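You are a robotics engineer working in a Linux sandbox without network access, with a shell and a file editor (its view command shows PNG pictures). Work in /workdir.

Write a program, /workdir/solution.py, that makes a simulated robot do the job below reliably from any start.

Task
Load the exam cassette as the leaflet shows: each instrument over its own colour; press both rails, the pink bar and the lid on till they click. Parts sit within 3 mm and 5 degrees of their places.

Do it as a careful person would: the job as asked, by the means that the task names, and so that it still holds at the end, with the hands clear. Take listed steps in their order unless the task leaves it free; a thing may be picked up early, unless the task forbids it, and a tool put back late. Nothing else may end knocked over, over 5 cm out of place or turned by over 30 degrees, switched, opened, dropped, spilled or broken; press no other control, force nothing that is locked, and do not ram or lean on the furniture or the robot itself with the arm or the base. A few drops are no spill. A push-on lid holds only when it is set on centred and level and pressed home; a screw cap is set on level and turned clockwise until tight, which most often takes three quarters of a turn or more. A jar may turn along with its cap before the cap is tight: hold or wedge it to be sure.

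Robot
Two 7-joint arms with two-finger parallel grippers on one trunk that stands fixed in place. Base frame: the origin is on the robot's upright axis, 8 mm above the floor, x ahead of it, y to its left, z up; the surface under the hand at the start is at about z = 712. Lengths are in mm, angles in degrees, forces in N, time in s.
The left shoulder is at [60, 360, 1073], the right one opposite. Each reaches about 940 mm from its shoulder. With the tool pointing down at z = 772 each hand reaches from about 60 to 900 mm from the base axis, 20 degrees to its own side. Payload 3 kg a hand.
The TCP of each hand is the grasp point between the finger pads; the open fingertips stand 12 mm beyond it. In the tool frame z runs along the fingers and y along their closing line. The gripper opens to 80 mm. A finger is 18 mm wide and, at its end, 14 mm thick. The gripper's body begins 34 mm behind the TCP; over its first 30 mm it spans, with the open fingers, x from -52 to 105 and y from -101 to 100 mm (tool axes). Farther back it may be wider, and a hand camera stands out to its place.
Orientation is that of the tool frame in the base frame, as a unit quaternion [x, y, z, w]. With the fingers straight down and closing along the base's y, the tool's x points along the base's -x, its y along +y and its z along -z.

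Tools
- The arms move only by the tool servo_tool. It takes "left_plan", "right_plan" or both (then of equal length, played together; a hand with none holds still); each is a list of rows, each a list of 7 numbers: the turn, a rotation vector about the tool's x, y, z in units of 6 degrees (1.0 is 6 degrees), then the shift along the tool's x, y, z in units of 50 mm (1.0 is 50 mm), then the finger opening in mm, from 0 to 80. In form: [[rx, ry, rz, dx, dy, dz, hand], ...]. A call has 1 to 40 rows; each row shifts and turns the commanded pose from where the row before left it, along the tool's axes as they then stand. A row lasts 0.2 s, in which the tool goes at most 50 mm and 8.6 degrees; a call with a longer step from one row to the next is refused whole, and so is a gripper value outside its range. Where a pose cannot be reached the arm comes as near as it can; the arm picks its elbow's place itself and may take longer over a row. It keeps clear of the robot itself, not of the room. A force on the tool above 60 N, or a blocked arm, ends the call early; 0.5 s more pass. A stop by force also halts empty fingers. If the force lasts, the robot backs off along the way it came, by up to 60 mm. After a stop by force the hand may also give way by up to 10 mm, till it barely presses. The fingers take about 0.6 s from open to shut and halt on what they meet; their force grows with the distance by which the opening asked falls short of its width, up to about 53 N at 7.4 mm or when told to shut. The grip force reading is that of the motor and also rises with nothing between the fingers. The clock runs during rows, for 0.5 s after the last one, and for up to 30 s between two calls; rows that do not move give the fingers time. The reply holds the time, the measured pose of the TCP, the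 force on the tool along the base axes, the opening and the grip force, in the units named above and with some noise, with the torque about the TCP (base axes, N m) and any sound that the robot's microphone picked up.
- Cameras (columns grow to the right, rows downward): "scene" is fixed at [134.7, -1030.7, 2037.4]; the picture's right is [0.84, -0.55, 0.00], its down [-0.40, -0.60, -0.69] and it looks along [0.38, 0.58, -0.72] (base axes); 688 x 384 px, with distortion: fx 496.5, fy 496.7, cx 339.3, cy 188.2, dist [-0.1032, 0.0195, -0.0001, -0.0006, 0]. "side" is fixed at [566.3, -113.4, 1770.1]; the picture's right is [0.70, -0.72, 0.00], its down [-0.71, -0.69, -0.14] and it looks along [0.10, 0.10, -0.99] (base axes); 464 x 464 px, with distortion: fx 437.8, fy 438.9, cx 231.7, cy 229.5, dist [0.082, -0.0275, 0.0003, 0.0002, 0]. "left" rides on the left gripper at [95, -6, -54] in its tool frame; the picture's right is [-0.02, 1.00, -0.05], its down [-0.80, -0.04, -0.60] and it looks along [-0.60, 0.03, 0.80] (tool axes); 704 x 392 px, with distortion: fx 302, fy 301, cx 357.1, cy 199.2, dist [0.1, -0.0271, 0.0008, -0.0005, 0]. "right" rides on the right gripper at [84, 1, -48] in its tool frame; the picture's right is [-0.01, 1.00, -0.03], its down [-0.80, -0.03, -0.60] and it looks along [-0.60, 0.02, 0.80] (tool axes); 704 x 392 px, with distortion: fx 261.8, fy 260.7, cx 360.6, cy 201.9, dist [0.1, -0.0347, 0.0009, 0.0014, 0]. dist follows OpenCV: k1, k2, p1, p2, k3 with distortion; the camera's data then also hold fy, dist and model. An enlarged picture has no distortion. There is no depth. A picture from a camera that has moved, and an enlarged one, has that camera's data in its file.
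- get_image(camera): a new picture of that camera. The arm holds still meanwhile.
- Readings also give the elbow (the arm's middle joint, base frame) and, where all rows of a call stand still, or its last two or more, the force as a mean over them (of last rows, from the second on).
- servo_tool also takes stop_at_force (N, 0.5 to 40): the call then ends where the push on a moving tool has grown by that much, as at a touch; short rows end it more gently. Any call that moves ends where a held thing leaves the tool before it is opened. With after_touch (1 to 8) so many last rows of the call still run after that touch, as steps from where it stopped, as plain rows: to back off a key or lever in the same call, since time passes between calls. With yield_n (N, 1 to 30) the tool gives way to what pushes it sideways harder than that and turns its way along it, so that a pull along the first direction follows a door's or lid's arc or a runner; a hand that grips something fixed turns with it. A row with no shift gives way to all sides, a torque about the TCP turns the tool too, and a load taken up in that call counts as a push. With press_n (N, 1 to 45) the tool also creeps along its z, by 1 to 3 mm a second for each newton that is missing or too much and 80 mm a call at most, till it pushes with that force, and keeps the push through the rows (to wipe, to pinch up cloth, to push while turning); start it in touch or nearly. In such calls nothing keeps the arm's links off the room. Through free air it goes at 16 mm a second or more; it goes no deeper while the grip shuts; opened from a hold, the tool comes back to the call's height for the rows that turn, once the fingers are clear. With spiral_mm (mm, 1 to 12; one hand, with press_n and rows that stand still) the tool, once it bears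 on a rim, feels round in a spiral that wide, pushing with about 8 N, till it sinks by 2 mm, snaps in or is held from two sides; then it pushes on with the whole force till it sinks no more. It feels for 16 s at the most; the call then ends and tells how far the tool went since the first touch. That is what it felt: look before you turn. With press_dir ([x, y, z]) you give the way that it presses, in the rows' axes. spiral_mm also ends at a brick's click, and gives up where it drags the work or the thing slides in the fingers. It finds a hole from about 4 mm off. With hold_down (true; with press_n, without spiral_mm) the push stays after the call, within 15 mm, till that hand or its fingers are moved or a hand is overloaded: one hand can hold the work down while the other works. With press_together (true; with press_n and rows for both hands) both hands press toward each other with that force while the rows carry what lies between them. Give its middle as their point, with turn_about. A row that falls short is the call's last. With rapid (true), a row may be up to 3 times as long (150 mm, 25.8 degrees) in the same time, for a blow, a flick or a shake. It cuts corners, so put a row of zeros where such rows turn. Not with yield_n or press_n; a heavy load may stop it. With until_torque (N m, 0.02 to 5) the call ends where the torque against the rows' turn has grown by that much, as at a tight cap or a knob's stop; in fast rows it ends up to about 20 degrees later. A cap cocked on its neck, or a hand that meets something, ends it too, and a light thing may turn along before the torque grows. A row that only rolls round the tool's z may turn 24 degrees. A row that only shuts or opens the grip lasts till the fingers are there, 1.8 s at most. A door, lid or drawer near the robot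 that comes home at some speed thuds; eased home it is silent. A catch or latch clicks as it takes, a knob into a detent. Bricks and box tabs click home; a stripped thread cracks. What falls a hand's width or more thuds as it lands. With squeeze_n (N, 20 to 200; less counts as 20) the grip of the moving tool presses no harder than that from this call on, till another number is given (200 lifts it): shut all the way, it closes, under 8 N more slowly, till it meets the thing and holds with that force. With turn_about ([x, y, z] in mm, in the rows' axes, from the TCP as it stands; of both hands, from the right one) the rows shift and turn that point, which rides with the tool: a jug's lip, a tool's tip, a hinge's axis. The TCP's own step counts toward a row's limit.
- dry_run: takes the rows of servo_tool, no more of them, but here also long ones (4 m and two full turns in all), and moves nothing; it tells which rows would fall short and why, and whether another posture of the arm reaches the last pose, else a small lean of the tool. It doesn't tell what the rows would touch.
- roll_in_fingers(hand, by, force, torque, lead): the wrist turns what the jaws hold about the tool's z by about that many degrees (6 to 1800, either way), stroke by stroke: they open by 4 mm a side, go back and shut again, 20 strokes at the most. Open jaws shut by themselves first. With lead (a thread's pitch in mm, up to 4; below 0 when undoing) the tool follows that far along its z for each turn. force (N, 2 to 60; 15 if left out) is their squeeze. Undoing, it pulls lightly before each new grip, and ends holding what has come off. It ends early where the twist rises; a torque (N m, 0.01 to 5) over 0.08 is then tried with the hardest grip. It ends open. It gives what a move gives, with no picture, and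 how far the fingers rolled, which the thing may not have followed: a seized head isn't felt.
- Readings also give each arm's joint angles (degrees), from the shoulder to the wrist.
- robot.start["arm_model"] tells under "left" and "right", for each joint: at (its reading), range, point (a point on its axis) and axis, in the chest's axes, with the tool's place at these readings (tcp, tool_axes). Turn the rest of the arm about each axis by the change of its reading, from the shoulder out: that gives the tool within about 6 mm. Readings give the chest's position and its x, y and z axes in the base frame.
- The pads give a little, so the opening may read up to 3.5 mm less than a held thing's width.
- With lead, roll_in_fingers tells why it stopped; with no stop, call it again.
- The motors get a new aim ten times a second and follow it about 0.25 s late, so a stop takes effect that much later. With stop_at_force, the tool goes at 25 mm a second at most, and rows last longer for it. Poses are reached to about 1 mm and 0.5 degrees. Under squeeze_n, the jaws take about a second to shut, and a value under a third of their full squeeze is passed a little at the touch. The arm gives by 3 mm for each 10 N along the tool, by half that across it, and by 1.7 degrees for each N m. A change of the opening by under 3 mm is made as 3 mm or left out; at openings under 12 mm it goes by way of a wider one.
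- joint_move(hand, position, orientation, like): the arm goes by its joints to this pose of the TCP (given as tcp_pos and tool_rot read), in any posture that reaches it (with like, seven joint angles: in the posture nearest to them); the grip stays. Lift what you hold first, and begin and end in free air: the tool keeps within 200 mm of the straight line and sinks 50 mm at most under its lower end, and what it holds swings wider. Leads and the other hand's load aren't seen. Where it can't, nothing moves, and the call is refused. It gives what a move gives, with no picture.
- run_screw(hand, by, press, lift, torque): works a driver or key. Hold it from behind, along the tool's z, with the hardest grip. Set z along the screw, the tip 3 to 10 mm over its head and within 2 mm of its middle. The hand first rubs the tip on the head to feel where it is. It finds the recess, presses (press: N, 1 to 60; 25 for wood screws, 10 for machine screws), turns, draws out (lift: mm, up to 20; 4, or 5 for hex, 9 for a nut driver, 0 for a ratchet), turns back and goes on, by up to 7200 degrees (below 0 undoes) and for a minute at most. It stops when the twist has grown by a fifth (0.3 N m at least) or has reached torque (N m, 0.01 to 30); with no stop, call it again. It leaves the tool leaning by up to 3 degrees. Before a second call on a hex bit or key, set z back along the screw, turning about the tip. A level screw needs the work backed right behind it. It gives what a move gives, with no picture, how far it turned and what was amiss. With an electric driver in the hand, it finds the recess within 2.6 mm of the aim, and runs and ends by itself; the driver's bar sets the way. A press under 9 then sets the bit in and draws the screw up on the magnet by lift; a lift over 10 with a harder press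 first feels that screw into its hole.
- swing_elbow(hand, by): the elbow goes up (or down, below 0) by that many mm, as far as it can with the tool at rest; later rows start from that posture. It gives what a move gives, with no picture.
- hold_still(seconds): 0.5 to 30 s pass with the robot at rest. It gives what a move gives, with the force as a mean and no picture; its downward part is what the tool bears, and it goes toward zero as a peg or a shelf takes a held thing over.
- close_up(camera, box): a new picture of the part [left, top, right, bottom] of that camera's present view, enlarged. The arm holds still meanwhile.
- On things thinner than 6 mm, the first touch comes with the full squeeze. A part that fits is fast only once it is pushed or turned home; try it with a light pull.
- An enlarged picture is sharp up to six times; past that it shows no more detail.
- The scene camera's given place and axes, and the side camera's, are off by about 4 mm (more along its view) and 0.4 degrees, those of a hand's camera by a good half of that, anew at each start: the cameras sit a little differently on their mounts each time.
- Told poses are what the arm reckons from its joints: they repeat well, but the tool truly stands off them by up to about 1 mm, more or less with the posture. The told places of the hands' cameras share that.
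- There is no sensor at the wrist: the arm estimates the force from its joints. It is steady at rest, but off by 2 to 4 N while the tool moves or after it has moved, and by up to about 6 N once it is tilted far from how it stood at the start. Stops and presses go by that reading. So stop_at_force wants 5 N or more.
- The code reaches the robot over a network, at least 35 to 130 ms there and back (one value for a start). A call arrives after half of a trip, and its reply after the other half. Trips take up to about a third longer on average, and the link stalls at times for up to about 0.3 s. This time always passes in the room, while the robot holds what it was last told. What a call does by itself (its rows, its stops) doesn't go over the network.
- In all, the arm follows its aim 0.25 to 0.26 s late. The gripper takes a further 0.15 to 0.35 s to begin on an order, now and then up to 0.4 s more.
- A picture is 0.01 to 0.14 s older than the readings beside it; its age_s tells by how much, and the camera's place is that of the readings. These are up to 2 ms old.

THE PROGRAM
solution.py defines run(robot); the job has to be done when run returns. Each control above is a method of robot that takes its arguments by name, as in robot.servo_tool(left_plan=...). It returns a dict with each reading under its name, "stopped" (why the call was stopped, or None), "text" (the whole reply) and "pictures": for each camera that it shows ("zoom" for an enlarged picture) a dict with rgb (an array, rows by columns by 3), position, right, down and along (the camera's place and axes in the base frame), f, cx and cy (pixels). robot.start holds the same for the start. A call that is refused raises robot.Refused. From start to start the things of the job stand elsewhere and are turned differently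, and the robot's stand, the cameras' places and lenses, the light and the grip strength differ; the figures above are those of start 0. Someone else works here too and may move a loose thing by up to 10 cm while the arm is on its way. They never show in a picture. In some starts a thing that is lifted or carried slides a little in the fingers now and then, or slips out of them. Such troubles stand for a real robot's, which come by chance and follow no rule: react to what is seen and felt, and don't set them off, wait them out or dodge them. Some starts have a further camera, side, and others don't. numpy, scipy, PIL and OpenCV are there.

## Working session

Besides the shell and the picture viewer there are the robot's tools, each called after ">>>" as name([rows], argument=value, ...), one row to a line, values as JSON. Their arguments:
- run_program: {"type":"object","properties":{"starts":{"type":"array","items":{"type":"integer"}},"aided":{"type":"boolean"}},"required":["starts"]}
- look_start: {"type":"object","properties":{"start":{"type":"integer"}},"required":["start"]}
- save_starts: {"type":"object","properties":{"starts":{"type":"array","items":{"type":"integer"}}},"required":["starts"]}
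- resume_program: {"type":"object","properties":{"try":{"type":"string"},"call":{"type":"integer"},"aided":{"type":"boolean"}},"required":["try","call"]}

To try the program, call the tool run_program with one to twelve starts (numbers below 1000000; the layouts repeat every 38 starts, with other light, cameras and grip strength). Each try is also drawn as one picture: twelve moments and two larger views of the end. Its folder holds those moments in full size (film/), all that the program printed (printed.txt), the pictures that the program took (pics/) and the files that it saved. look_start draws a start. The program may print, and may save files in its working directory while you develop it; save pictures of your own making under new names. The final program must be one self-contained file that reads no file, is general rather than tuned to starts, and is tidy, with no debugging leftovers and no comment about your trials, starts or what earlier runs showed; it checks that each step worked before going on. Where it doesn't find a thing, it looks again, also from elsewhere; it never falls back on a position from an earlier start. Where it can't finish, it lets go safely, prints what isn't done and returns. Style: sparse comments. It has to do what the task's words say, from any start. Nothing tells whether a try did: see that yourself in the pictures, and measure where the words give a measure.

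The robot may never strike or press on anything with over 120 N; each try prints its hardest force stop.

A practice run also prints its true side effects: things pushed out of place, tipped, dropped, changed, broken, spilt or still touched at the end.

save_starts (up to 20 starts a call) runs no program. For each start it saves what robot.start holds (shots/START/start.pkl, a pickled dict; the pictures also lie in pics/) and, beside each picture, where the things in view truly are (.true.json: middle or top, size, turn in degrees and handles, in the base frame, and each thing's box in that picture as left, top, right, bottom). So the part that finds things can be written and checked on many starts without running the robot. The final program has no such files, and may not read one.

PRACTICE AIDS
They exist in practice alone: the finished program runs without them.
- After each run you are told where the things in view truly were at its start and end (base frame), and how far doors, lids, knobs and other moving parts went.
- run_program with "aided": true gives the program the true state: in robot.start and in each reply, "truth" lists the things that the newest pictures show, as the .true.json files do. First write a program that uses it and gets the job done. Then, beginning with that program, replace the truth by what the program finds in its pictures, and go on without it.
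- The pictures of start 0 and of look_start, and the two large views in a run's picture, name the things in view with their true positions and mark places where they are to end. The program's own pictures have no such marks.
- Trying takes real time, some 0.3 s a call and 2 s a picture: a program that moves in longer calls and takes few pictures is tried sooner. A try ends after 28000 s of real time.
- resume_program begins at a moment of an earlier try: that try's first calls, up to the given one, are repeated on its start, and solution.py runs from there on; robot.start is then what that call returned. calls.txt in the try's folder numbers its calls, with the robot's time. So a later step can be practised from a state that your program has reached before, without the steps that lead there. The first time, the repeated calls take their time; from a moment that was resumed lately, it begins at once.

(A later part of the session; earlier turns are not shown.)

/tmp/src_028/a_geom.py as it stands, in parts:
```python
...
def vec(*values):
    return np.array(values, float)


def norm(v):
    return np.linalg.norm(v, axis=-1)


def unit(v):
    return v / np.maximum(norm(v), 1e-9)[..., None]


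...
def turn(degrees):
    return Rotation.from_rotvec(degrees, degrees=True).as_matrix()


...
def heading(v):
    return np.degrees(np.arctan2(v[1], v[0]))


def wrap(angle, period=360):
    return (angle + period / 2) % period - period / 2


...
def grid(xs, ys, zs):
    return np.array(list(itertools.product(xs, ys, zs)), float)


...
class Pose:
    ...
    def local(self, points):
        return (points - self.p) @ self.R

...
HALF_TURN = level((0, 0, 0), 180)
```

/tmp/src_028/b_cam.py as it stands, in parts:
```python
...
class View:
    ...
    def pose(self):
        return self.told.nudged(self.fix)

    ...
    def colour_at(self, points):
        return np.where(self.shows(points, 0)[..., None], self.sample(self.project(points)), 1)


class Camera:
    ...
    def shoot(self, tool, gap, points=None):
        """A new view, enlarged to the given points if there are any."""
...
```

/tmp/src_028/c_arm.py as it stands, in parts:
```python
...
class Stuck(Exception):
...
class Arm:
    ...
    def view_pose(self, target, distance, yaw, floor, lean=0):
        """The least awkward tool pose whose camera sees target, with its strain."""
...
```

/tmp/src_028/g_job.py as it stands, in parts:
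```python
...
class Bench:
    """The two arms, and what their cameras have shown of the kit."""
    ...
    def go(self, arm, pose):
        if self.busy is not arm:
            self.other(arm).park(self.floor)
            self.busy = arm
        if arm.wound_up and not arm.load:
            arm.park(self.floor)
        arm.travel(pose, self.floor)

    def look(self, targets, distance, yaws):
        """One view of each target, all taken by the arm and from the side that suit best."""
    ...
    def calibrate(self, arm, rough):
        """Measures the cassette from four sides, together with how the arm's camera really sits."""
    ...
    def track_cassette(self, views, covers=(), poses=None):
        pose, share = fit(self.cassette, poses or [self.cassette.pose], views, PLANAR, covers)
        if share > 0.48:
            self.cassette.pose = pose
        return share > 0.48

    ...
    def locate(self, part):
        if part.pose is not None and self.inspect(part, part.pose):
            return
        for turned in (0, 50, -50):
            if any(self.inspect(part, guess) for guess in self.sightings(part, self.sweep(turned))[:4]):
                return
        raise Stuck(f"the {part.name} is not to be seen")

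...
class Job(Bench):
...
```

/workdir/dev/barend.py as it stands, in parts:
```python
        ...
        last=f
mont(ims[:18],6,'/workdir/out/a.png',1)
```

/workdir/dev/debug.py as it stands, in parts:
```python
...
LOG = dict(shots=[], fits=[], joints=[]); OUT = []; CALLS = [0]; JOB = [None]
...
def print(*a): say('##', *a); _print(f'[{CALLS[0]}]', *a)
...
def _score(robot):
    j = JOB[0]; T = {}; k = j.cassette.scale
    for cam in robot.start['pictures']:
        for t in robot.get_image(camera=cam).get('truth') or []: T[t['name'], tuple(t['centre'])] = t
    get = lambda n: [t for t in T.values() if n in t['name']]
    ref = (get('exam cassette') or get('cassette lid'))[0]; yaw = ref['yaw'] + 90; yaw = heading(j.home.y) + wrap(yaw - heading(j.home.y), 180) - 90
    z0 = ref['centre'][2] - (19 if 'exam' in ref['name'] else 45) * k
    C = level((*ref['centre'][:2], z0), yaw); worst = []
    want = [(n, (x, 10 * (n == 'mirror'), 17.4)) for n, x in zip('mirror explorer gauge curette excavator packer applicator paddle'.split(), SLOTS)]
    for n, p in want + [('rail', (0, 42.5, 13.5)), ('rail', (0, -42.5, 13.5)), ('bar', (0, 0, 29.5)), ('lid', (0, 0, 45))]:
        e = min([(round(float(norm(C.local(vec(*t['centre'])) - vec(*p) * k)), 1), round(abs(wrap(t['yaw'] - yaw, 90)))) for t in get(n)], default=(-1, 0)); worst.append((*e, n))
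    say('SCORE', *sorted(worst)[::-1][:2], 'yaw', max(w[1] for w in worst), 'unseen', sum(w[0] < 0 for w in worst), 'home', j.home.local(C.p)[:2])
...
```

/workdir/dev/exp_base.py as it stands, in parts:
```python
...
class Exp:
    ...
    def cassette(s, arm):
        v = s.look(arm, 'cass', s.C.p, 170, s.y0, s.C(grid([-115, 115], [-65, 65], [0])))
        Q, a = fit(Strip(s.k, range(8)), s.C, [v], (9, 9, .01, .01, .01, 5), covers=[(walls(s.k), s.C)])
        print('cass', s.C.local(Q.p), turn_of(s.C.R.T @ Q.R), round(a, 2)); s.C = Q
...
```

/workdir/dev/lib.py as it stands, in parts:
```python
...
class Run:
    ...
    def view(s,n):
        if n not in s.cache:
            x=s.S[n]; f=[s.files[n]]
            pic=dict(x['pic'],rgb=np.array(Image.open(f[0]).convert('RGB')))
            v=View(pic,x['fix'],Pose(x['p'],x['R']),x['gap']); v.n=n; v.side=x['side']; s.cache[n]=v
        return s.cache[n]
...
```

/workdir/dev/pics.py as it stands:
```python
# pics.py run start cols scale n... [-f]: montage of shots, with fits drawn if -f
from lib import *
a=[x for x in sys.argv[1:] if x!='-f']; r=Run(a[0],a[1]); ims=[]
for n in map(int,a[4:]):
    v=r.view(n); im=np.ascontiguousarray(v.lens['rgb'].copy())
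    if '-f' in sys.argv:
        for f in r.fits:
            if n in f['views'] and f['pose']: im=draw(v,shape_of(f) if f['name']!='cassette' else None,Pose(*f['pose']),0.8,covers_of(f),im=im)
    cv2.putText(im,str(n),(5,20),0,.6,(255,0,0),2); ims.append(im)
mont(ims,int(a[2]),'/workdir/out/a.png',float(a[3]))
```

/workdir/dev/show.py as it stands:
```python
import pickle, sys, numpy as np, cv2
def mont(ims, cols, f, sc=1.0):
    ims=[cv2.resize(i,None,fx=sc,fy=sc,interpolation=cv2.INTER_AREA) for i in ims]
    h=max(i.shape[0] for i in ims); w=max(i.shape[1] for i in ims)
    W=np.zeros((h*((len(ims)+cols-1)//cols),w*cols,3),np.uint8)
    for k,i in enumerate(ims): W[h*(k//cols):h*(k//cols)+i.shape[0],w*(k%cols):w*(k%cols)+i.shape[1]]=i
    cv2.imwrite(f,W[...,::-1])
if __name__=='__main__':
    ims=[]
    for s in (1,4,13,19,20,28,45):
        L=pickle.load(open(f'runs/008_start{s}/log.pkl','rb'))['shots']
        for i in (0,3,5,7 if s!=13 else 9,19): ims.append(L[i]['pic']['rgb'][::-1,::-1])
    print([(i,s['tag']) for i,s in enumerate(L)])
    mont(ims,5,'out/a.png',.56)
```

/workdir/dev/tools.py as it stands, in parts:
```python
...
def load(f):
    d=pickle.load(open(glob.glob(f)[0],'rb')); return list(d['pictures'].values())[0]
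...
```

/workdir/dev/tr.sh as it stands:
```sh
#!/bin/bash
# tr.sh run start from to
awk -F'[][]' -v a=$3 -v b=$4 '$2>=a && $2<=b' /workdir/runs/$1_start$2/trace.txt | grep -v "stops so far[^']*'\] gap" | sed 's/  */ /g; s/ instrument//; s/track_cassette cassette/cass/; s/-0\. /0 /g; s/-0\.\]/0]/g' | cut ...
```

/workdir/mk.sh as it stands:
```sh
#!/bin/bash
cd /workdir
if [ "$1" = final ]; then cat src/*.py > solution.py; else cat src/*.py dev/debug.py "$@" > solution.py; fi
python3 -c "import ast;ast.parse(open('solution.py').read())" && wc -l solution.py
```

```bash
cd /workdir && python3 - <<'E'
import json,glob,numpy as np
o=[];sz={}
for s in range(38):
    T={}
    for f in glob.glob(f'shots/{s}/pics/*.true.json'):
        for t in json.load(open(f))['things']: T[t['name']]=t
    names='explorer gauge curette excavator packer applicator paddle'.split()
    I=[t for t in T.values() if any(n in t['name'] for n in names)]; m=T['mouth mirror']
    k=np.mean([t['size'][2] for t in I]); a=np.radians(m['yaw']+90); u=np.array([np.cos(a),np.sin(a),0])
    ax=np.array([t['centre'] for t in I])@u
    kk=max(T['hold-down bar']['size'])/206
    o.append(((np.array(m['centre'])@u-ax.mean())/kk, ax.std(), kk, m['centre'][2]-np.mean([t['centre'][2] for t in I])))
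    for t in I+[m]: sz.setdefault(t['name'],[]).append(np.array(t['size'])/kk)
o=np.array(o); print(o.mean(0),o.std(0),o[:,2].min(),o[:,2].max())
for n,v in sz.items(): print(n,np.mean(v,0).round(1))
E
cat > dev/x_flip.py <<'E'
def _fetch(self):
    k = self.cassette.scale; H = self.home; arm = self.arms[1]; arm.opening = 80
    for p in self.parts[2:10]:
        if p.name[:3] not in ('red', 'yel', 'pur', 'whi'): continue
        self.locate(p)
        for e in (-1, 1):
            if e < 0 and p.name[:3] == 'red': continue
            t = p.pose(X * e * 72 * k); ns = []
            for side in (-0.8, 0, 0.8):
                self.go(arm, arm.view_pose(t + H.x * side * 120 + H.y * 35, 130, heading(H.y), self.floor)[1])
                ns.append(arm.shoot(p.pose(grid((e * 45, e * 95), (-14, 14), [-8, 8]) * k)).n)
            LOG['fits'].append(dict(who='tip', name=p.name, views=ns, e=e, pose=(p.pose.p, p.pose.R), k=k))
    raise Stuck('experiment over')
Job.fetch_cassette = _fetch
E
./mk.sh dev/x_flip.py
```

```text
[10.8692549   0.43123654  0.96154829  0.        ] [0.38142278 0.14549785 0.02272489 0.        ] 0.9271844660194175 1.0
sickle explorer [ 11.7  11.7 155.5]
pocket gauge [ 11.7  11.7 155.5]
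gum curette [ 11.7  11.7 155.5]
spoon excavator [ 11.7  11.7 155.5]
amalgam packer [ 11.7  11.7 155.5]
liner applicator [ 11.7  11.7 155.5]
composite paddle [ 11.7  11.7 155.5]
mouth mirror [ 18.   11.7 143.5]
1575 solution.py
```

>>> run_program(starts=[126], aided=true)

```text
start 126: the program ran to its end; ended at 390 s after 318 calls; force stops 0; side effects: none; picture: runs/031_start126/film.png
truly, at the start (base frame, mm): mouth mirror middle [792.0, 94.0, 747.0], turned -90.0 degrees; sickle explorer middle [782.0, 224.0, 747.0], turned -90.0 degrees; pocket gauge middle [781.0, 29.0, 747.0], turned -90.0 degrees; gum curette middle [782.0, 257.0, 747.0], turned 90.0 degrees; spoon excavator middle [782.0, 159.0, 747.0], turned -90.0 degrees; amalgam packer middle [781.0, 62.0, 747.0], turned -90.0 degrees; liner applicator middle [782.0, 192.0, 747.0], turned -90.0 degrees; composite paddle middle [782.0, 127.0, 747.0], turned -90.0 degrees; notched rail middle [631.0, -396.0, 743.0], turned 89.0 degrees; notched rail middle [683.0, -391.0, 743.0], turned -90.0 degrees; hold-down bar middle [626.0, 13.0, 739.0], turned -104.0 degrees; slotted cassette lid middle [823.0, -391.0, 748.0], turned -90.0 degrees; cassette set-up board middle [770.0, -125.0, 739.0], turned -90.0 degrees; exam cassette middle [795.0, -125.0, 753.0], turned -90.0 degrees
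truly, at the end (base frame, mm): mouth mirror middle [792.0, 94.0, 747.0], turned -90.0 degrees; sickle explorer middle [782.0, 224.0, 747.0], turned -90.0 degrees; pocket gauge middle [781.0, 29.0, 747.0], turned -90.0 degrees; gum curette middle [782.0, 257.0, 747.0], turned 90.0 degrees; spoon excavator middle [782.0, 159.0, 747.0], turned -90.0 degrees; amalgam packer middle [781.0, 62.0, 747.0], turned -90.0 degrees; liner applicator middle [782.0, 192.0, 747.0], turned -90.0 degrees; composite paddle middle [782.0, 127.0, 747.0], turned -90.0 degrees; notched rail middle [631.0, -396.0, 743.0], turned 89.0 degrees; notched rail middle [683.0, -391.0, 743.0], turned -90.0 degrees; hold-down bar middle [626.0, 13.0, 739.0], turned -104.0 degrees; slotted cassette lid middle [823.0, -391.0, 748.0], turned -90.0 degrees
[65] Trying again: the left arm fell short.
[92] Trying again: the left arm fell short.
[119] Trying again: the left arm fell short.
[146] Trying again: the left arm fell short.
[173] Trying again: the left arm fell short.
[200] Trying again: the left arm fell short.
[227] Trying again: the left arm fell short.
[254] Trying again: the left arm fell short.
[281] Trying again: the left arm fell short.
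[308] Trying again: the left arm fell short.
[310] Stopped: a step kept failing. Not done: rail, rail, red instrument, orange instrument, yellow instrument, green instrument, blue instrument, purple instrument, black instrument, white instrument, pink bar, lid.
```

```bash
cd /workdir && sed -i "s/10 \* (n == 'mirror')/10.9 * (n == 'mirror')/" dev/debug.py && cat > dev/x_flip.py <<'E'
def _review(self):
    k = self.cassette.scale; C = self.cassette.pose
    for p in self.parts[2:10]:
        for e in (-1, 1):
            if (e < 0) == (p.name[:3] == 'red') and p.name[:3] not in ('whi', 'yel'): continue
            t = p.pose(X * e * 72 * k); ns = []; Cs = []
            arm = self.arms[int(t[1] > 0)]; arm.opening = 80
            for side in (-0.65, 0, 0.65):
                self.go(arm, arm.view_pose(t + C.x * side * 160 + C.y * 10, 160, heading(C.y), self.floor)[1])
                self.track_cassette([arm.shoot()]); Cs.append((self.cassette.pose.p, self.cassette.pose.R))
                ns.append(arm.shoot(p.pose(grid((e * 25, e * 88), (-14, 14), [-8, 8]) * k)).n)
            LOG['fits'].append(dict(who='tip', name=p.name, views=ns, e=e, pose=(p.pose.p, p.pose.R), k=k, Cs=Cs))
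    raise Stuck('experiment over')
Job.review = _review
E
./mk.sh dev/x_flip.py
```

```text
1575 solution.py
```

>>> run_program(starts=[123], aided=true)

```text
start 123: the program ran to its end; ended at 601 s after 414 calls; force stops 0; side effects: none; picture: runs/032_start123/film.png
truly, at the start (base frame, mm): mouth mirror middle [822.0, 137.0, 732.0], turned -102.0 degrees; sickle explorer middle [838.0, 264.0, 732.0], turned 78.0 degrees; pocket gauge middle [799.0, 77.0, 732.0], turned -102.0 degrees; gum curette middle [831.0, 233.0, 732.0], turned 78.0 degrees; spoon excavator middle [825.0, 202.0, 732.0], turned -102.0 degrees; amalgam packer middle [805.0, 108.0, 732.0], turned -102.0 degrees; liner applicator middle [844.0, 296.0, 732.0], turned 78.0 degrees; composite paddle middle [818.0, 171.0, 732.0], turned -102.0 degrees; notched rail middle [577.0, -299.0, 728.0], turned 76.0 degrees; notched rail middle [623.0, -308.0, 728.0], turned -102.0 degrees; hold-down bar middle [648.0, -35.0, 725.0], turned 75.0 degrees; slotted cassette lid middle [757.0, -336.0, 733.0], turned -102.0 degrees; exam cassette middle [782.0, -75.0, 738.0], turned -102.0 degrees; cassette set-up board middle [758.0, -70.0, 725.0], turned -102.0 degrees
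truly, at the end (base frame, mm): mouth mirror middle [685.0, 28.0, 736.0], turned -102.0 degrees; sickle explorer middle [669.0, 8.0, 736.0], turned 78.0 degrees; pocket gauge middle [666.0, -15.0, 736.0], turned -102.0 degrees; gum curette middle [660.0, -38.0, 736.0], turned 78.0 degrees; spoon excavator middle [655.0, -61.0, 736.0], turned -102.0 degrees; amalgam packer middle [651.0, -84.0, 736.0], turned -102.0 degrees; liner applicator middle [646.0, -106.0, 736.0], turned 78.0 degrees; composite paddle middle [642.0, -129.0, 736.0], turned -102.0 degrees; notched rail middle [698.0, -58.0, 732.0], turned 78.0 degrees; notched rail middle [618.0, -41.0, 732.0], turned -102.0 degrees; hold-down bar middle [697.0, 172.0, 725.0], turned 79.0 degrees; slotted cassette lid middle [757.0, -337.0, 733.0], turned -102.0 degrees
[406] Stopped: experiment over. Not done: pink bar, lid.
```

```bash
cd /workdir/dev && export OMP_NUM_THREADS=1; cat > tipgeo.py <<'E'
from lib import *
r=Run(sys.argv[1]); tiles=[]
for f in r.fits:
    if f['who']!='tip': continue
    P=Pose(*f['pose']); k=f['k']; e=f['e']
    for n in f['views']:
        v=r.view(n); eye=P.local(v.pose.p); look=unit(eye*vec(0,1,1)); lat=np.cross(look,X)
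        A,B=np.meshgrid(e*np.arange(52,86,1/7),np.arange(10,-10,-1/7))
        im=np.ascontiguousarray(np.clip(v.colour_at(P((A[...,None]*X+B[...,None]*lat)*k))*200,0,255).astype(np.uint8))
        for x in range(60,86,10):
            for y in (-5,0,5): cv2.circle(im,((x-52)*7,(10-y)*7),1,(255,0,0),-1)
        d=unit(eye-X*e*72*k)
        cv2.putText(im,f'{f["name"][:3]} {e} {d.round(2).tolist()}',(3,12),0,.4,(0,0,255)); tiles.append(im)
mont(tiles,6,'/workdir/out/a.png',1)
E
python3 tipgeo.py 032
```

```text
(no output)
```

View /workdir/out/a.png

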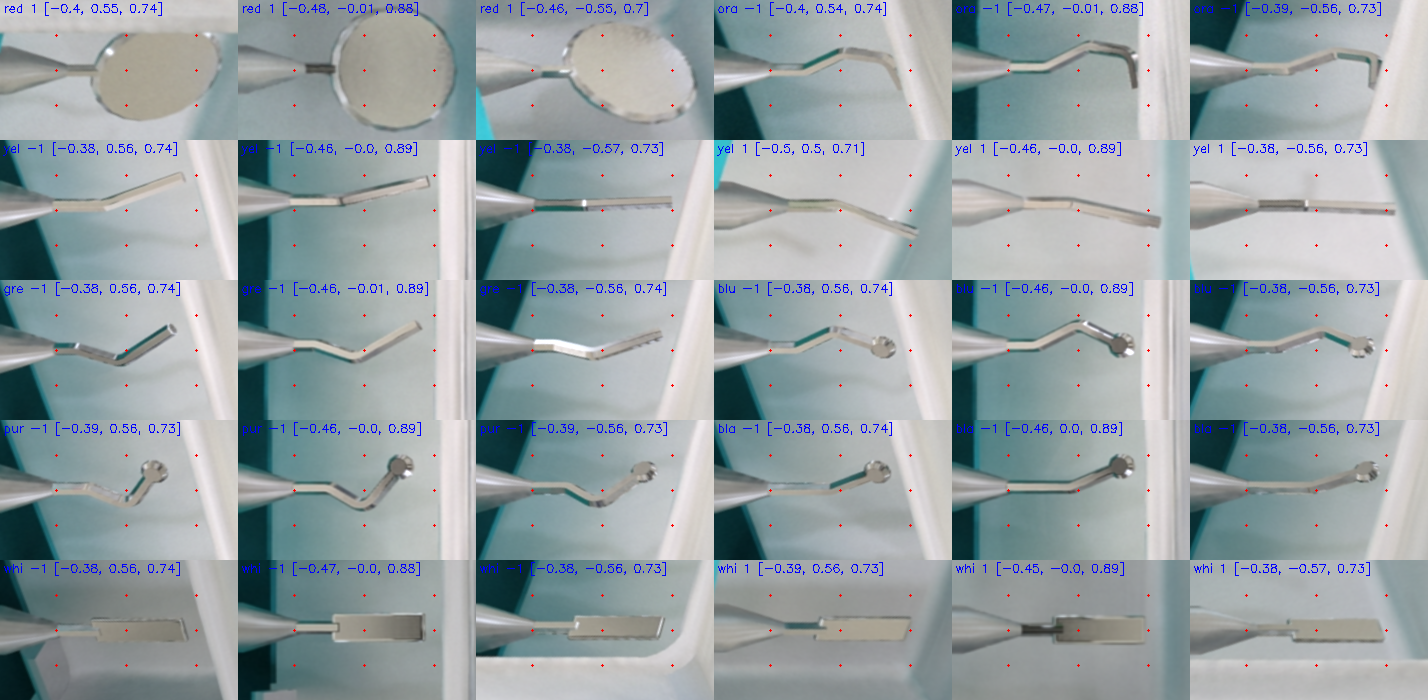

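```bash
cd /workdir/dev && export OMP_NUM_THREADS=1; cat > roll1.py <<'E'
from lib import *
TIPS = {"red": [(74.2 - 8.7 * np.cos(a), 8.7 * np.sin(a)) for a in np.linspace(0, 2 * np.pi, 25)],
        "orange": [(-65.3, 0), (-71.5, 2.8), (-77.3, 1.7), (-78.3, -2.6)], "yellow": [(-67, 0), (-79, 3.8)],
        "green": [(-65, 0), (-69.5, -1.6), (-77.6, 3)], "blue": [(-64.5, 0), (-70.3, 2.7), (-76.2, 0)],
        "purple": [(-65, 0), (-70, -2.5), (-75.5, 2.8)], "black": [(-68.7, 0), (-75.8, 3)],
        "white": [(-65.5, 0), (-65.5, 1.9), (-78.3, 1.9), (-78.3, -1.9), (-65.5, -1.9)]}
def pts(c):
    c=vec((58*np.sign(TIPS[c][0][0]),0),*TIPS[c]); 
    return np.vstack([np.linspace((*a,0),(*b,0),int(abs(b[0]-a[0])*2)+1,endpoint=False) for a,b in zip(c,c[1:])])
def roll(tip,views,pose,dbg=False):
    rolls=np.arange(-180,180,3); score=0
    curves=np.array([tip@turn(X*r).T for r in rolls])
    for view in views:
        aside=np.cross(unit(pose.local(view.pose.p)*vec(0,1,1)),X)
        off=np.arange(-2.7,2.71,0.15)[:,None]*aside+np.arange(-1.5,1.6,0.5)[:,None,None]*X
        col=view.colour_at(pose(curves.reshape(-1,1,3)+off.reshape(1,-1,3))).reshape(len(rolls),len(tip),*off.shape)
        g=norm(np.diff(col,axis=3))
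        from scipy.ndimage import gaussian_filter1d
        g=np.sqrt(gaussian_filter1d(g,4,axis=3))[...,8:-8].mean(1).max(-1)
        score=score+g
    s=score.max(1); i=s.argmax()
    far=abs(wrap(rolls-rolls[i]))>25
    return rolls[i], (score[i].argmax()-3)*.5, round(s[i]/s[far].max(),3)
if __name__=='__main__':
  r=Run(sys.argv[1])
  for f in r.fits:
    if f['who']!='tip': continue
    P=Pose(*f['pose']); k=f['k']; e=f['e']; c=f['name'].split()[0]; V=[r.view(n) for n in f['views']]; t=pts(c)*k
    if e*t[0,0]<0: t=-t
    print(c,e,roll(t,V,P),roll(t,V[::2],P),roll(t,V[:2],P),roll(t,V[1:],P))
E
time python3 roll1.py 032 | sed 's/np.[a-z]*[0-9]*//g'
```

```text
red 1 ((-177), (0.0), (1.0)) ((-177), (0.0), (1.0)) ((0), (0.0), (1.0)) ((3), (0.0), (1.0))
orange -1 ((-27), (0.5), (1.006)) ((-30), (0.5), (1.016)) ((0), (0.5), (1.01)) ((-33), (0.5), (1.009))
yellow -1 ((-33), (1.0), (1.02)) ((-42), (0.5), (1.022)) ((-15), (1.0), (1.009)) ((-33), (1.0), (1.029))
yellow 1 ((-42), (1.5), (1.039)) ((-42), (1.5), (1.038)) ((-45), (1.5), (1.029)) ((-45), (1.5), (1.043))
green -1 ((-27), (0.5), (1.011)) ((-27), (0.5), (1.018)) ((-12), (1.0), (1.011)) ((-30), (1.0), (1.01))
blue -1 ((-15), (1.0), (1.006)) ((-15), (1.0), (1.007)) ((-9), (0.5), (1.005)) ((-30), (0.0), (1.014))
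purple -1 ((0), (-1.0), (1.028)) ((0), (-1.0), (1.016)) ((-3), (-1.0), (1.022)) ((-3), (-1.0), (1.023))
black -1 ((-39), (-1.0), (1.009)) ((-42), (-0.5), (1.008)) ((24), (0.5), (1.002)) ((-30), (-1.5), (1.027))
white -1 ((0), (0.0), (1.002)) ((-126), (0.5), (1.007)) ((3), (0.0), (1.002)) ((0), (0.0), (1.0))
white 1 ((-48), (0.5), (1.001)) ((-54), (1.5), (1.004)) ((39), (0.5), (1.003)) ((138), (0.0), (1.002))
real	0m20.533s
user	0m18.734s
sys	0m2.203s
```

```bash
cd /workdir/dev && export OMP_NUM_THREADS=1; cat > roll1.py <<'E'
from lib import *
TIPS = {"red": [(65.5, 0, 0), (67, 0, 4.6), (70, 0, 7.3), (74.2, 0, 8.3), (78.4, 0, 7.3), (81.4, 0, 4.6)],
        "orange": [(65.3, 0, 0), (71.5, -2.8, 0), (76.5, -1.8, 0)], "yellow": [(67, 0, 0), (78, -3.5, 0)],
        "green": [(64.5, 0, 0), (69, 1.6, 0), (77, -2.7, 0)], "blue": [(64.5, 0, 0), (70.3, -2.7, 0), (74, -1, 0), (76.2, 0, 1.2)],
        "purple": [(65, 0, 0), (70, 2.5, 0), (74, -1.4, 0), (75.5, -2.8, 1.2)], "black": [(68.7, 0, 0), (73.7, -2.1, 0), (75.8, -3, 1.2)],
        "white": [(65.5, 0, 0), (66, 0, 1.35), (78, 0, 1.35)]}
def pts(c):
    t=vec(*TIPS[c]).T; x=np.arange(60,t[0,-1]+.1,0.5)
    return np.column_stack([x,np.interp(x,t[0],t[1]),np.interp(x,t[0],t[2])])
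def roll(tip,views,pose,w=0.65,d=0.3,sig=0.06):
    rolls=np.arange(-180,180,4); score=0
    across=np.array([turn(X*r)@Y for r in rolls])[:,None]
    for view in views:
        eye=pose.local(view.pose.p); toward=unit(eye*vec(0,1,1)); aside=np.cross(toward,X)
        xs,ys=np.arange(50,92,.25),np.arange(-13,13.01,.1)
        tile=view.colour_at(pose(xs[:,None,None]*X+ys[:,None]*aside)); tile=cv2.GaussianBlur(tile,(0,0),1)
        n=int(round(d*10)); g=np.tanh(norm(np.roll(tile,n,1)-np.roll(tile,-n,1))/sig).astype(np.float32)
        total=0
        for s in (-1,1):
            ev=g-np.roll(g,-2*n*s,1)
            p=tip[:,:1]*X+(tip[:,1:2]+s*np.sign(across@aside)[...,None]*tip[:,2:])*across+s*w*aside
            ray=p-eye; p=p-ray*((p@toward)/(ray@toward))[...,None]
            i=np.round((p[...,0]-50)*4).astype(int)[...,None,None]+np.arange(-6,7,2)[:,None]
            j=np.round((p@aside+13)*10).astype(int)[...,None,None]+np.arange(-18,19)
            total=total+ev[i,j].mean(1)
        score=score+total.max(-1)/len(views)/2
    s=score.max(1); i=s.argmax()
    far=abs(wrap(rolls-rolls[i],180))>20
    return int(rolls[i]), float(score[i].argmax()-3)*.5, round(float(s[i]),2), round(float(s[i]-s[far].max()),3)
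if __name__=='__main__':
  r=Run(sys.argv[1])
  for f in r.fits:
    if f['who']!='tip': continue
    P=Pose(*f['pose']); k=f['k']; e=f['e']; c=f['name'].split()[0]; V=[r.view(n) for n in f['views']]; t=pts(c)*k
    if e<0: P=P*HALF_TURN
    print(c,e,roll(t,V,P),roll(t,V[::2],P),roll(t,V[:2],P),roll(t,V[1:],P))
E
time python3 roll1.py 032
```

```text
red 1 (-176, 0.0, 0.34, 0.116) (-176, 0.0, 0.37, 0.152) (-176, 0.0, 0.35, 0.052) (-176, -0.5, 0.32, 0.09)
orange -1 (-4, 0.0, 0.37, 0.026) (-4, 0.0, 0.38, 0.015) (0, 0.0, 0.38, 0.039) (-16, 0.5, 0.39, 0.034)
yellow -1 (32, 0.5, 0.37, 0.016) (48, 0.5, 0.41, 0.013) (12, 0.5, 0.37, 0.013) (32, 0.5, 0.34, 0.013)
yellow 1 (-44, 1.5, 0.42, 0.082) (-40, 0.5, 0.43, 0.066) (-44, 0.5, 0.41, 0.038) (-44, 1.5, 0.44, 0.112)
green -1 (12, 0.0, 0.33, 0.037) (20, -0.5, 0.33, 0.061) (12, 0.0, 0.3, 0.012) (12, 0.0, 0.35, 0.007)
blue -1 (0, -0.5, 0.37, 0.01) (4, -0.5, 0.38, 0.007) (0, -0.5, 0.39, 0.031) (-12, 0.0, 0.36, 0.017)
purple -1 (8, 1.0, 0.28, 0.006) (20, -0.5, 0.3, 0.001) (8, 1.0, 0.28, 0.015) (-4, 0.0, 0.32, 0.011)
black -1 (44, 0.0, 0.38, 0.012) (36, 0.5, 0.38, 0.012) (44, 0.0, 0.41, 0.015) (-28, 0.5, 0.37, 0.004)
white -1 (-180, 0.0, 0.48, 0.064) (-176, -0.5, 0.48, 0.043) (-176, 0.0, 0.53, 0.06) (-4, 0.5, 0.45, 0.054)
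white 1 (-180, 1.5, 0.54, 0.035) (-172, 1.5, 0.57, 0.035) (-180, 1.5, 0.51, 0.017) (-156, 1.0, 0.56, 0.004)
real	0m1.841s
user	0m1.726s
sys	0m0.084s
```

```bash
cd /workdir && cat > dev/x_flip.py <<'E'
def _review(self, old=Job.review):
    old(self)
    k = self.cassette.scale; C = self.cassette.pose
    for x in (48 * k, -48 * k):
        group = [p for p in self.parts[2:10] if p.seats[0].p[0] * x > 0]; ns = {p: [] for p in group}
        for side in (-1, 1):
            t = C((x + side * 100, 72 * k, 17))
            self.track_cassette(self.look([t], 160, [heading(C.y)]))
            for p in group:
                p.pose = self.cassette.pose * p.seats[0]
                ns[p].append(self.busy.shoot(p.pose(grid((56, 86), (-10, 10), [0]) * k)).n)
        for p in group: LOG['fits'].append(dict(who='tip', name=p.name, views=ns[p], e=1, pose=(p.pose.p, p.pose.R), k=k))
    return True
Job.review = _review
E
./mk.sh dev/x_flip.py
```

```text
1575 solution.py
```

>>> run_program(starts=[139,140,143,144,145], aided=true)

```text
start 139: the program ran to its end; ended at 882 s after 517 calls; force stops 0; side effects: none; picture: runs/033_start139/film.png
truly, at the start (base frame, mm): mouth mirror middle [838.0, 125.0, 740.0], turned -99.0 degrees; sickle explorer middle [848.0, 253.0, 740.0], turned -99.0 degrees; pocket gauge middle [818.0, 63.0, 740.0], turned -99.0 degrees; gum curette middle [853.0, 284.0, 740.0], turned 81.0 degrees; spoon excavator middle [838.0, 190.0, 740.0], turned -99.0 degrees; amalgam packer middle [823.0, 95.0, 740.0], turned -99.0 degrees; liner applicator middle [843.0, 221.0, 740.0], turned -99.0 degrees; composite paddle middle [833.0, 158.0, 740.0], turned -99.0 degrees; notched rail middle [587.0, -351.0, 733.0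], turned 88.0 degrees; notched rail middle [660.0, -330.0, 737.0], turned -99.0 degrees; hold-down bar middle [626.0, 54.0, 725.0], turned 81.0 degrees; slotted cassette lid middle [796.0, -352.0, 741.0], turned -99.0 degrees; cassette set-up board middle [784.0, -85.0, 733.0], turned -99.0 degrees; exam cassette middle [808.0, -89.0, 746.0], turned -99.0 degrees
truly, at the end (base frame, mm): mouth mirror middle [831.0, -12.0, 744.0], turned -100.0 degrees; pocket gauge middle [813.0, -56.0, 744.0], turned -100.0 degrees; gum curette middle [809.0, -79.0, 744.0], turned 80.0 degrees; spoon excavator middle [805.0, -102.0, 744.0], turned -100.0 degrees; liner applicator middle [798.0, -148.0, 744.0], turned -99.0 degrees; composite paddle middle [795.0, -171.0, 744.0], turned -100.0 degrees; notched rail middle [767.0, -84.0, 741.0], turned 80.0 degrees; notched rail middle [848.0, -97.0, 741.0], turned -100.0 degrees; slotted cassette lid middle [807.0, -90.0, 771.0], turned -100.0 degrees
[110] Trying again: the rail sits badly in the fingers.
[511] The cassette is loaded and closed.

start 140: the program ran to its end; ended at 739 s after 472 calls; force stops 0; side effects: none; picture: runs/033_start140/film.png
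truly, at the start (base frame, mm): mouth mirror middle [742.0, 277.0, 744.0], turned -79.0 degrees; sickle explorer middle [715.0, 366.0, 744.0], turned -79.0 degrees; pocket gauge middle [743.0, 216.0, 744.0], turned -79.0 degrees; gum curette middle [704.0, 425.0, 744.0], turned -79.0 degrees; spoon excavator middle [721.0, 336.0, 744.0], turned -79.0 degrees; amalgam packer middle [738.0, 246.0, 744.0], turned -79.0 degrees; liner applicator middle [710.0, 395.0, 744.0], turned 101.0 degrees; composite paddle middle [726.0, 306.0, 744.0], turned -79.0 degrees; notched rail middle [684.0, -197.0, 741.0], turned -79.0 degrees; notched rail middle [728.0, -188.0, 741.0], turned -79.0 degrees; hold-down bar middle [653.0, 6.0, 737.0], turned 116.0 degrees; slotted cassette lid middle [857.0, -164.0, 745.0], turned -79.0 degrees; cassette set-up board middle [761.0, 72.0, 737.0], turned -79.0 degrees; exam cassette middle [784.0, 76.0, 749.0], turned -79.0 degrees
truly, at the end (base frame, mm): sickle explorer middle [774.0, 130.0, 748.0], turned -80.0 degrees; pocket gauge middle [778.0, 108.0, 748.0], turned -79.0 degrees; gum curette middle [783.0, 86.0, 748.0], turned -80.0 degrees; spoon excavator middle [787.0, 64.0, 748.0], turned -80.0 degrees; amalgam packer middle [791.0, 42.0, 748.0], turned -79.0 degrees; composite paddle middle [799.0, -1.0, 748.0], turned -79.0 degrees; notched rail middle [746.0, 68.0, 744.0], turned -80.0 degrees; notched rail middle [823.0, 82.0, 744.0], turned -80.0 degrees; slotted cassette lid middle [784.0, 75.0, 773.0], turned 100.0 degrees
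[466] The cassette is loaded and closed.

start 143: the program ran to its end; ended at 768 s after 475 calls; force stops 0; side effects: none; picture: runs/033_start143/film.png
truly, at the start (base frame, mm): mouth mirror middle [778.0, -47.0, 734.0], turned -96.0 degrees; sickle explorer middle [781.0, 84.0, 734.0], turned -96.0 degrees; pocket gauge middle [761.0, -110.0, 734.0], turned -96.0 degrees; gum curette middle [777.0, 52.0, 734.0], turned -96.0 degrees; spoon excavator middle [774.0, 19.0, 734.0], turned -96.0 degrees; amalgam packer middle [764.0, -78.0, 734.0], turned -96.0 degrees; liner applicator middle [784.0, 117.0, 734.0], turned 84.0 degrees; composite paddle middle [771.0, -13.0, 734.0], turned -96.0 degrees; notched rail middle [563.0, -504.0, 730.0], turned 88.0 degrees; notched rail middle [623.0, -520.0, 730.0], turned -96.0 degrees; hold-down bar middle [599.0, -170.0, 726.0], turned -110.0 degrees; slotted cassette lid middle [762.0, -534.0, 735.0], turned -96.0 degrees; cassette set-up board middle [735.0, -263.0, 726.0], turned -96.0 degrees; exam cassette middle [760.0, -266.0, 740.0], turned -96.0 degrees
truly, at the end (base frame, mm): sickle explorer middle [768.0, -205.0, 738.0], turned -95.0 degrees; pocket gauge middle [765.0, -229.0, 738.0], turned -96.0 degrees; gum curette middle [762.0, -253.0, 738.0], turned -96.0 degrees; spoon excavator middle [759.0, -276.0, 738.0], turned -96.0 degrees; amalgam packer middle [759.0, -301.0, 738.0], turned -96.0 degrees; liner applicator middle [754.0, -324.0, 738.0], turned 84.0 degrees; composite paddle middle [754.0, -347.0, 738.0], turned -95.0 degrees; notched rail middle [803.0, -269.0, 734.0], turned 84.0 degrees; notched rail middle [719.0, -261.0, 734.0], turned -96.0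 degrees; slotted cassette lid middle [761.0, -265.0, 765.0], turned -96.0 degrees; cassette set-up board middle [735.0, -263.0, 726.0], turned -96.0 degrees; exam cassette middle [761.0, -265.0, 740.0], turned -96.0 degrees
[308] Trying again: the white instrument sits badly in the fingers.
[416] Trying again: the lid is no longer where it was.
[469] The cassette is loaded and closed.

start 144: the program ran to its end; ended at 725 s after 458 calls; force stops 0; side effects: none; picture: runs/033_start144/film.png
truly, at the start (base frame, mm): mouth mirror middle [777.0, 71.0, 742.0], turned -95.0 degrees; sickle explorer middle [776.0, 164.0, 742.0], turned -95.0 degrees; pocket gauge middle [762.0, 11.0, 742.0], turned -95.0 degrees; gum curette middle [778.0, 194.0, 742.0], turned 85.0 degrees; spoon excavator middle [773.0, 133.0, 742.0], turned -95.0 degrees; amalgam packer middle [764.0, 42.0, 742.0], turned -95.0 degrees; liner applicator middle [781.0, 225.0, 742.0], turned 85.0 degrees; composite paddle middle [770.0, 103.0, 742.0], turned -95.0 degrees; notched rail middle [565.0, -366.0, 736.0], turned 86.0 degrees; notched rail middle [636.0, -375.0, 739.0], turned -95.0 degrees; hold-down bar middle [614.0, -100.0, 735.0], turned 89.0 degrees; slotted cassette lid middle [767.0, -387.0, 743.0], turned -95.0 degrees; cassette set-up board middle [739.0, -133.0, 735.0], turned -95.0 degrees; exam cassette middle [762.0, -135.0, 748.0], turned -95.0 degrees
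truly, at the end (base frame, mm): sickle explorer middle [766.0, -80.0, 746.0], turned -96.0 degrees; pocket gauge middle [764.0, -103.0, 746.0], turned -95.0 degrees; gum curette middle [762.0, -125.0, 746.0], turned 85.0 degrees; spoon excavator middle [759.0, -147.0, 746.0], turned -95.0 degrees; amalgam packer middle [758.0, -169.0, 746.0], turned -95.0 degrees; composite paddle middle [753.0, -214.0, 746.0], turned -96.0 degrees; notched rail middle [722.0, -132.0, 743.0], turned 85.0 degrees; notched rail middle [800.0, -140.0, 743.0], turned -95.0 degrees; slotted cassette lid middle [761.0, -136.0, 772.0], turned -95.0 degrees
[452] The cassette is loaded and closed.

start 145: the program crashed; ended at 169 s after 95 calls; force stops 0; side effects: none; picture: runs/033_start145/film.png
truly, at the start (base frame, mm): mouth mirror middle [776.0, 185.0, 751.0], turned -82.0 degrees; sickle explorer middle [751.0, 280.0, 751.0], turned 98.0 degrees; pocket gauge middle [775.0, 120.0, 751.0], turned -82.0 degrees; gum curette middle [742.0, 344.0, 751.0], turned -82.0 degrees; spoon excavator middle [756.0, 248.0, 751.0], turned -82.0 degrees; amalgam packer middle [770.0, 152.0, 751.0], turned -82.0 degrees; liner applicator middle [746.0, 312.0, 751.0], turned 98.0 degrees; composite paddle middle [761.0, 216.0, 751.0], turned -82.0 degrees; notched rail middle [696.0, -402.0, 744.0], turned 104.0 degrees; notched rail middle [742.0, -308.0, 747.0], turned -82.0 degrees; hold-down bar middle [615.0, 59.0, 743.0], turned -72.0 degrees; slotted cassette lid middle [880.0, -288.0, 752.0], turned -82.0 degrees; cassette set-up board middle [788.0, -34.0, 743.0], turned -82.0 degrees; exam cassette middle [812.0, -30.0, 756.0], turned -82.0 degrees
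truly, at the end (base frame, mm): mouth mirror middle [776.0, 185.0, 751.0], turned -82.0 degrees; sickle explorer middle [751.0, 280.0, 751.0], turned 98.0 degrees; pocket gauge middle [775.0, 120.0, 751.0], turned -82.0 degrees; gum curette middle [742.0, 344.0, 751.0], turned -82.0 degrees; spoon excavator middle [756.0, 248.0, 751.0], turned -82.0 degrees; amalgam packer middle [770.0, 152.0, 751.0], turned -82.0 degrees; liner applicator middle [746.0, 312.0, 751.0], turned 98.0 degrees; composite paddle middle [761.0, 216.0, 751.0], turned -82.0 degrees; notched rail middle [696.0, -402.0, 744.0], turned 104.0 degrees; notched rail middle [742.0, -308.0, 747.0], turned -82.0 degrees; hold-down bar middle [615.0, 59.0, 743.0], turned -72.0 degrees; slotted cassette lid middle [880.0, -288.0, 752.0], turned -82.0 degrees
[91] Stopped: the cassette is not to be seen. Not done: everything.
Traceback (most recent call last):
  File "solution.py", line 1559, in run
    if robot.start.get('truth'): _score(robot)
                                 ~~~~~~^^^^^^^
  File "solution.py", line 1545, in _score
    j = JOB[0]; T = {}; k = j.cassette.scale
                            ^^^^^^^^^^^^^^^^
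AttributeError: 'NoneType' object has no attribute 'scale'
```

```bash
cd /workdir && python3 dev/rep.py 033; dev/tr.sh 033 145 0 100 | head -20; cd dev; export OMP_NUM_THREADS=1; python3 - <<'E'
from lib import *
r=Run('033',145); print(list(r.S))
E
python3 pics.py 033 145 3 0.65 2 4 6 8 10 13
```

```text
== 033_start139
   [50] feel left pick 4.4 STOP [-0. 0.8 4.4]
   [95] fit check_hold rail [95] 0.82 x1 [ 0.3 -0.1 -0.1] [-2.2 0. 0.1]
   [100] fit check_hold rail [99, 100] 0.69 x30 [ 1.5 -0.3 -0.7] [ 3.3 0. -0.1]
   [110] fit check_hold rail [110] 0.49 x30 [-1.2 0. -0.1] [-0. 0.4 -0. ]
   [110] ## Trying again: the rail sits badly in the fingers.
   [113] fit check_hold rail [113] 0.52 x30 [-1.5 -0.1 0.9] [ 0.1 2.3 -0.2]
   [513] SCORE (2.3, 0, 'paddle') (1.4, 0, 'rail') yaw 1 unseen 0 home [ 1. -0.5]
== 033_start140
   [430] fit check_hold lid [430] 0.78 x1 [-0.6 -0.1 -3.2] [-0. -0.6 0. ]
   [434] fit check_hold lid [434] 0.84 x1 [ 0.4 0. -3.9] [ 0.3 -0.2 0. ]
   [468] SCORE (1.8, 1, 'paddle') (1.4, 1, 'packer') yaw 1 unseen 0 home [0.9 0.1]
== 033_start143
   [308] slide check_hold white instrument [308] -4.8 0.36
   [308] ## Trying again: the white instrument sits badly in the fingers.
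   [416] fit pick lid [416] 0.20 x1 [1.8 1.6 0. ] [-0. -0. 1.2]
   [416] ## Trying again: the lid is no longer where it was.
   [471] SCORE (2.0, 1, 'paddle') (1.8, 0, 'packer') yaw 1 unseen 0 home [-1.2 0.7]
== 033_start144
   [454] SCORE (1.3, 1, 'paddle') (1.1, 0, 'excavator') yaw 1 unseen 0 home [ 1.2 -0.7]
== 033_start145
   [91] ## Stopped: the cassette is not to be seen. Not done: everything.
[0] do 
[13] calibrate right None [0. 0. 0. 0. 0. 0.]
[28] calibrate right None [0. 0. 0. 0. 0. 0.]
[39] calibrate right None [0. 0. 0. 0. 0. 0.]
[54] calibrate right None [0. 0. 0. 0. 0. 0.]
[65] calibrate right None [0. 0. 0. 0. 0. 0.]
[76] calibrate right None [0. 0. 0. 0. 0. 0.]
[91] calibrate right None [0. 0. 0. 0. 0. 0.]
[91] ## Stopped: the cassette is not to be seen. Not done: everything.
[4, 6, 8, 10, 12, 13, 17, 21, 23, 25, 27, 28, 30, 32, 34, 36, 38, 39, 43, 47, 49, 51, 53, 54, 56, 58, 60, 62, 64, 65, 67, 69, 71, 73, 75, 76, 80, 84, 86, 88, 90, 91]Traceback (most recent call last):
  File "/workdir/dev/pics.py", line 5, in <module>
    v=r.view(n); im=np.ascontiguousarray(v.lens['rgb'].copy())
  File "/workdir/dev/lib.py", line 55, in view
    x=s.S[n]; f=[s.files[n]]
      ~~~^^^
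KeyError: 2
```

```bash
cd /workdir/dev; export OMP_NUM_THREADS=1; python3 pics.py 033 145 3 0.65 4 6 8 10 12 13
cat > recal.py <<'E'
# recal.py run start...: repeats the first calibration of each arm offline
from lib import *
import lib
class A:
    def __init__(s,r,ns):
        s.r=r; s.ns=list(ns); s.camera=type('C',(),{})(); s.camera.fix=np.zeros(6)
    def outward(s,p): return X
    def view_pose(s,*a): return 0,None
    def shoot(s,pts=None):
        v=s.r.view(s.ns.pop(0)); x=s.r.S[v.n]; v.fix=s.camera.fix; s.pose=Pose(x['p'],x['R']); s.gap=v.gap; return v
old=lib.agreement
def ag(m,p): print('   agree',round(old(m,p),2),[round(old([x],p),2) for x in m],end=''); return old(m,p)
lib.agreement=ag
olds=lib.spot_strip
def sp(*a):
    c=olds(*a); print(c and ''.join(map(str,c.order))+f':{c.scale:.2f}',end=' '); return c
lib.spot_strip=sp
for d in [d for a in sys.argv[1:] for d in sorted(glob.glob(f'/workdir/runs/{a}'))]:
    run,st=d.split('/')[-1].split('_start'); r=Run(run,st); ns=list(r.S); print(run,st,end=' ')
    b=Bench.__new__(Bench); b.go=lambda *a:None; b.floor=0
    c=sp(r.view(ns[0]),vec(770,-130,725),400)
    for i in (1,6):
        if c: c=b.calibrate(A(r,ns[i:i+5]),c); print('  ->',c and (c.pose.p.round(1),round(c.scale,3)))
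    if not c: print()
E
python3 recal.py 033_start145 033_start144 | sed 's/np.float64//g'
```

```text
033 145 01234567:1.03 01234567:1.10 01234567:1.09 01234567:1.10 01273456:0.95    agree 0.33 [(0.33), (0.34), (0.29), (0.34)]  -> None

033 144 01234567:0.94 01234567:0.94 01234567:0.95 01234567:0.94 01234567:0.95    agree 1.0 [(1.0), (1.0), (1.0), (0.98)]  -> (array([ 762.1, -134.8,  730.5]), (0.93))
01234567:0.93 01234567:0.93 01234567:0.92 01234567:0.92    agree 0.97 [(0.98), (0.98), (0.96), (0.95)]  -> (array([ 761.6, -134.9,  729.8]), (0.93))
```

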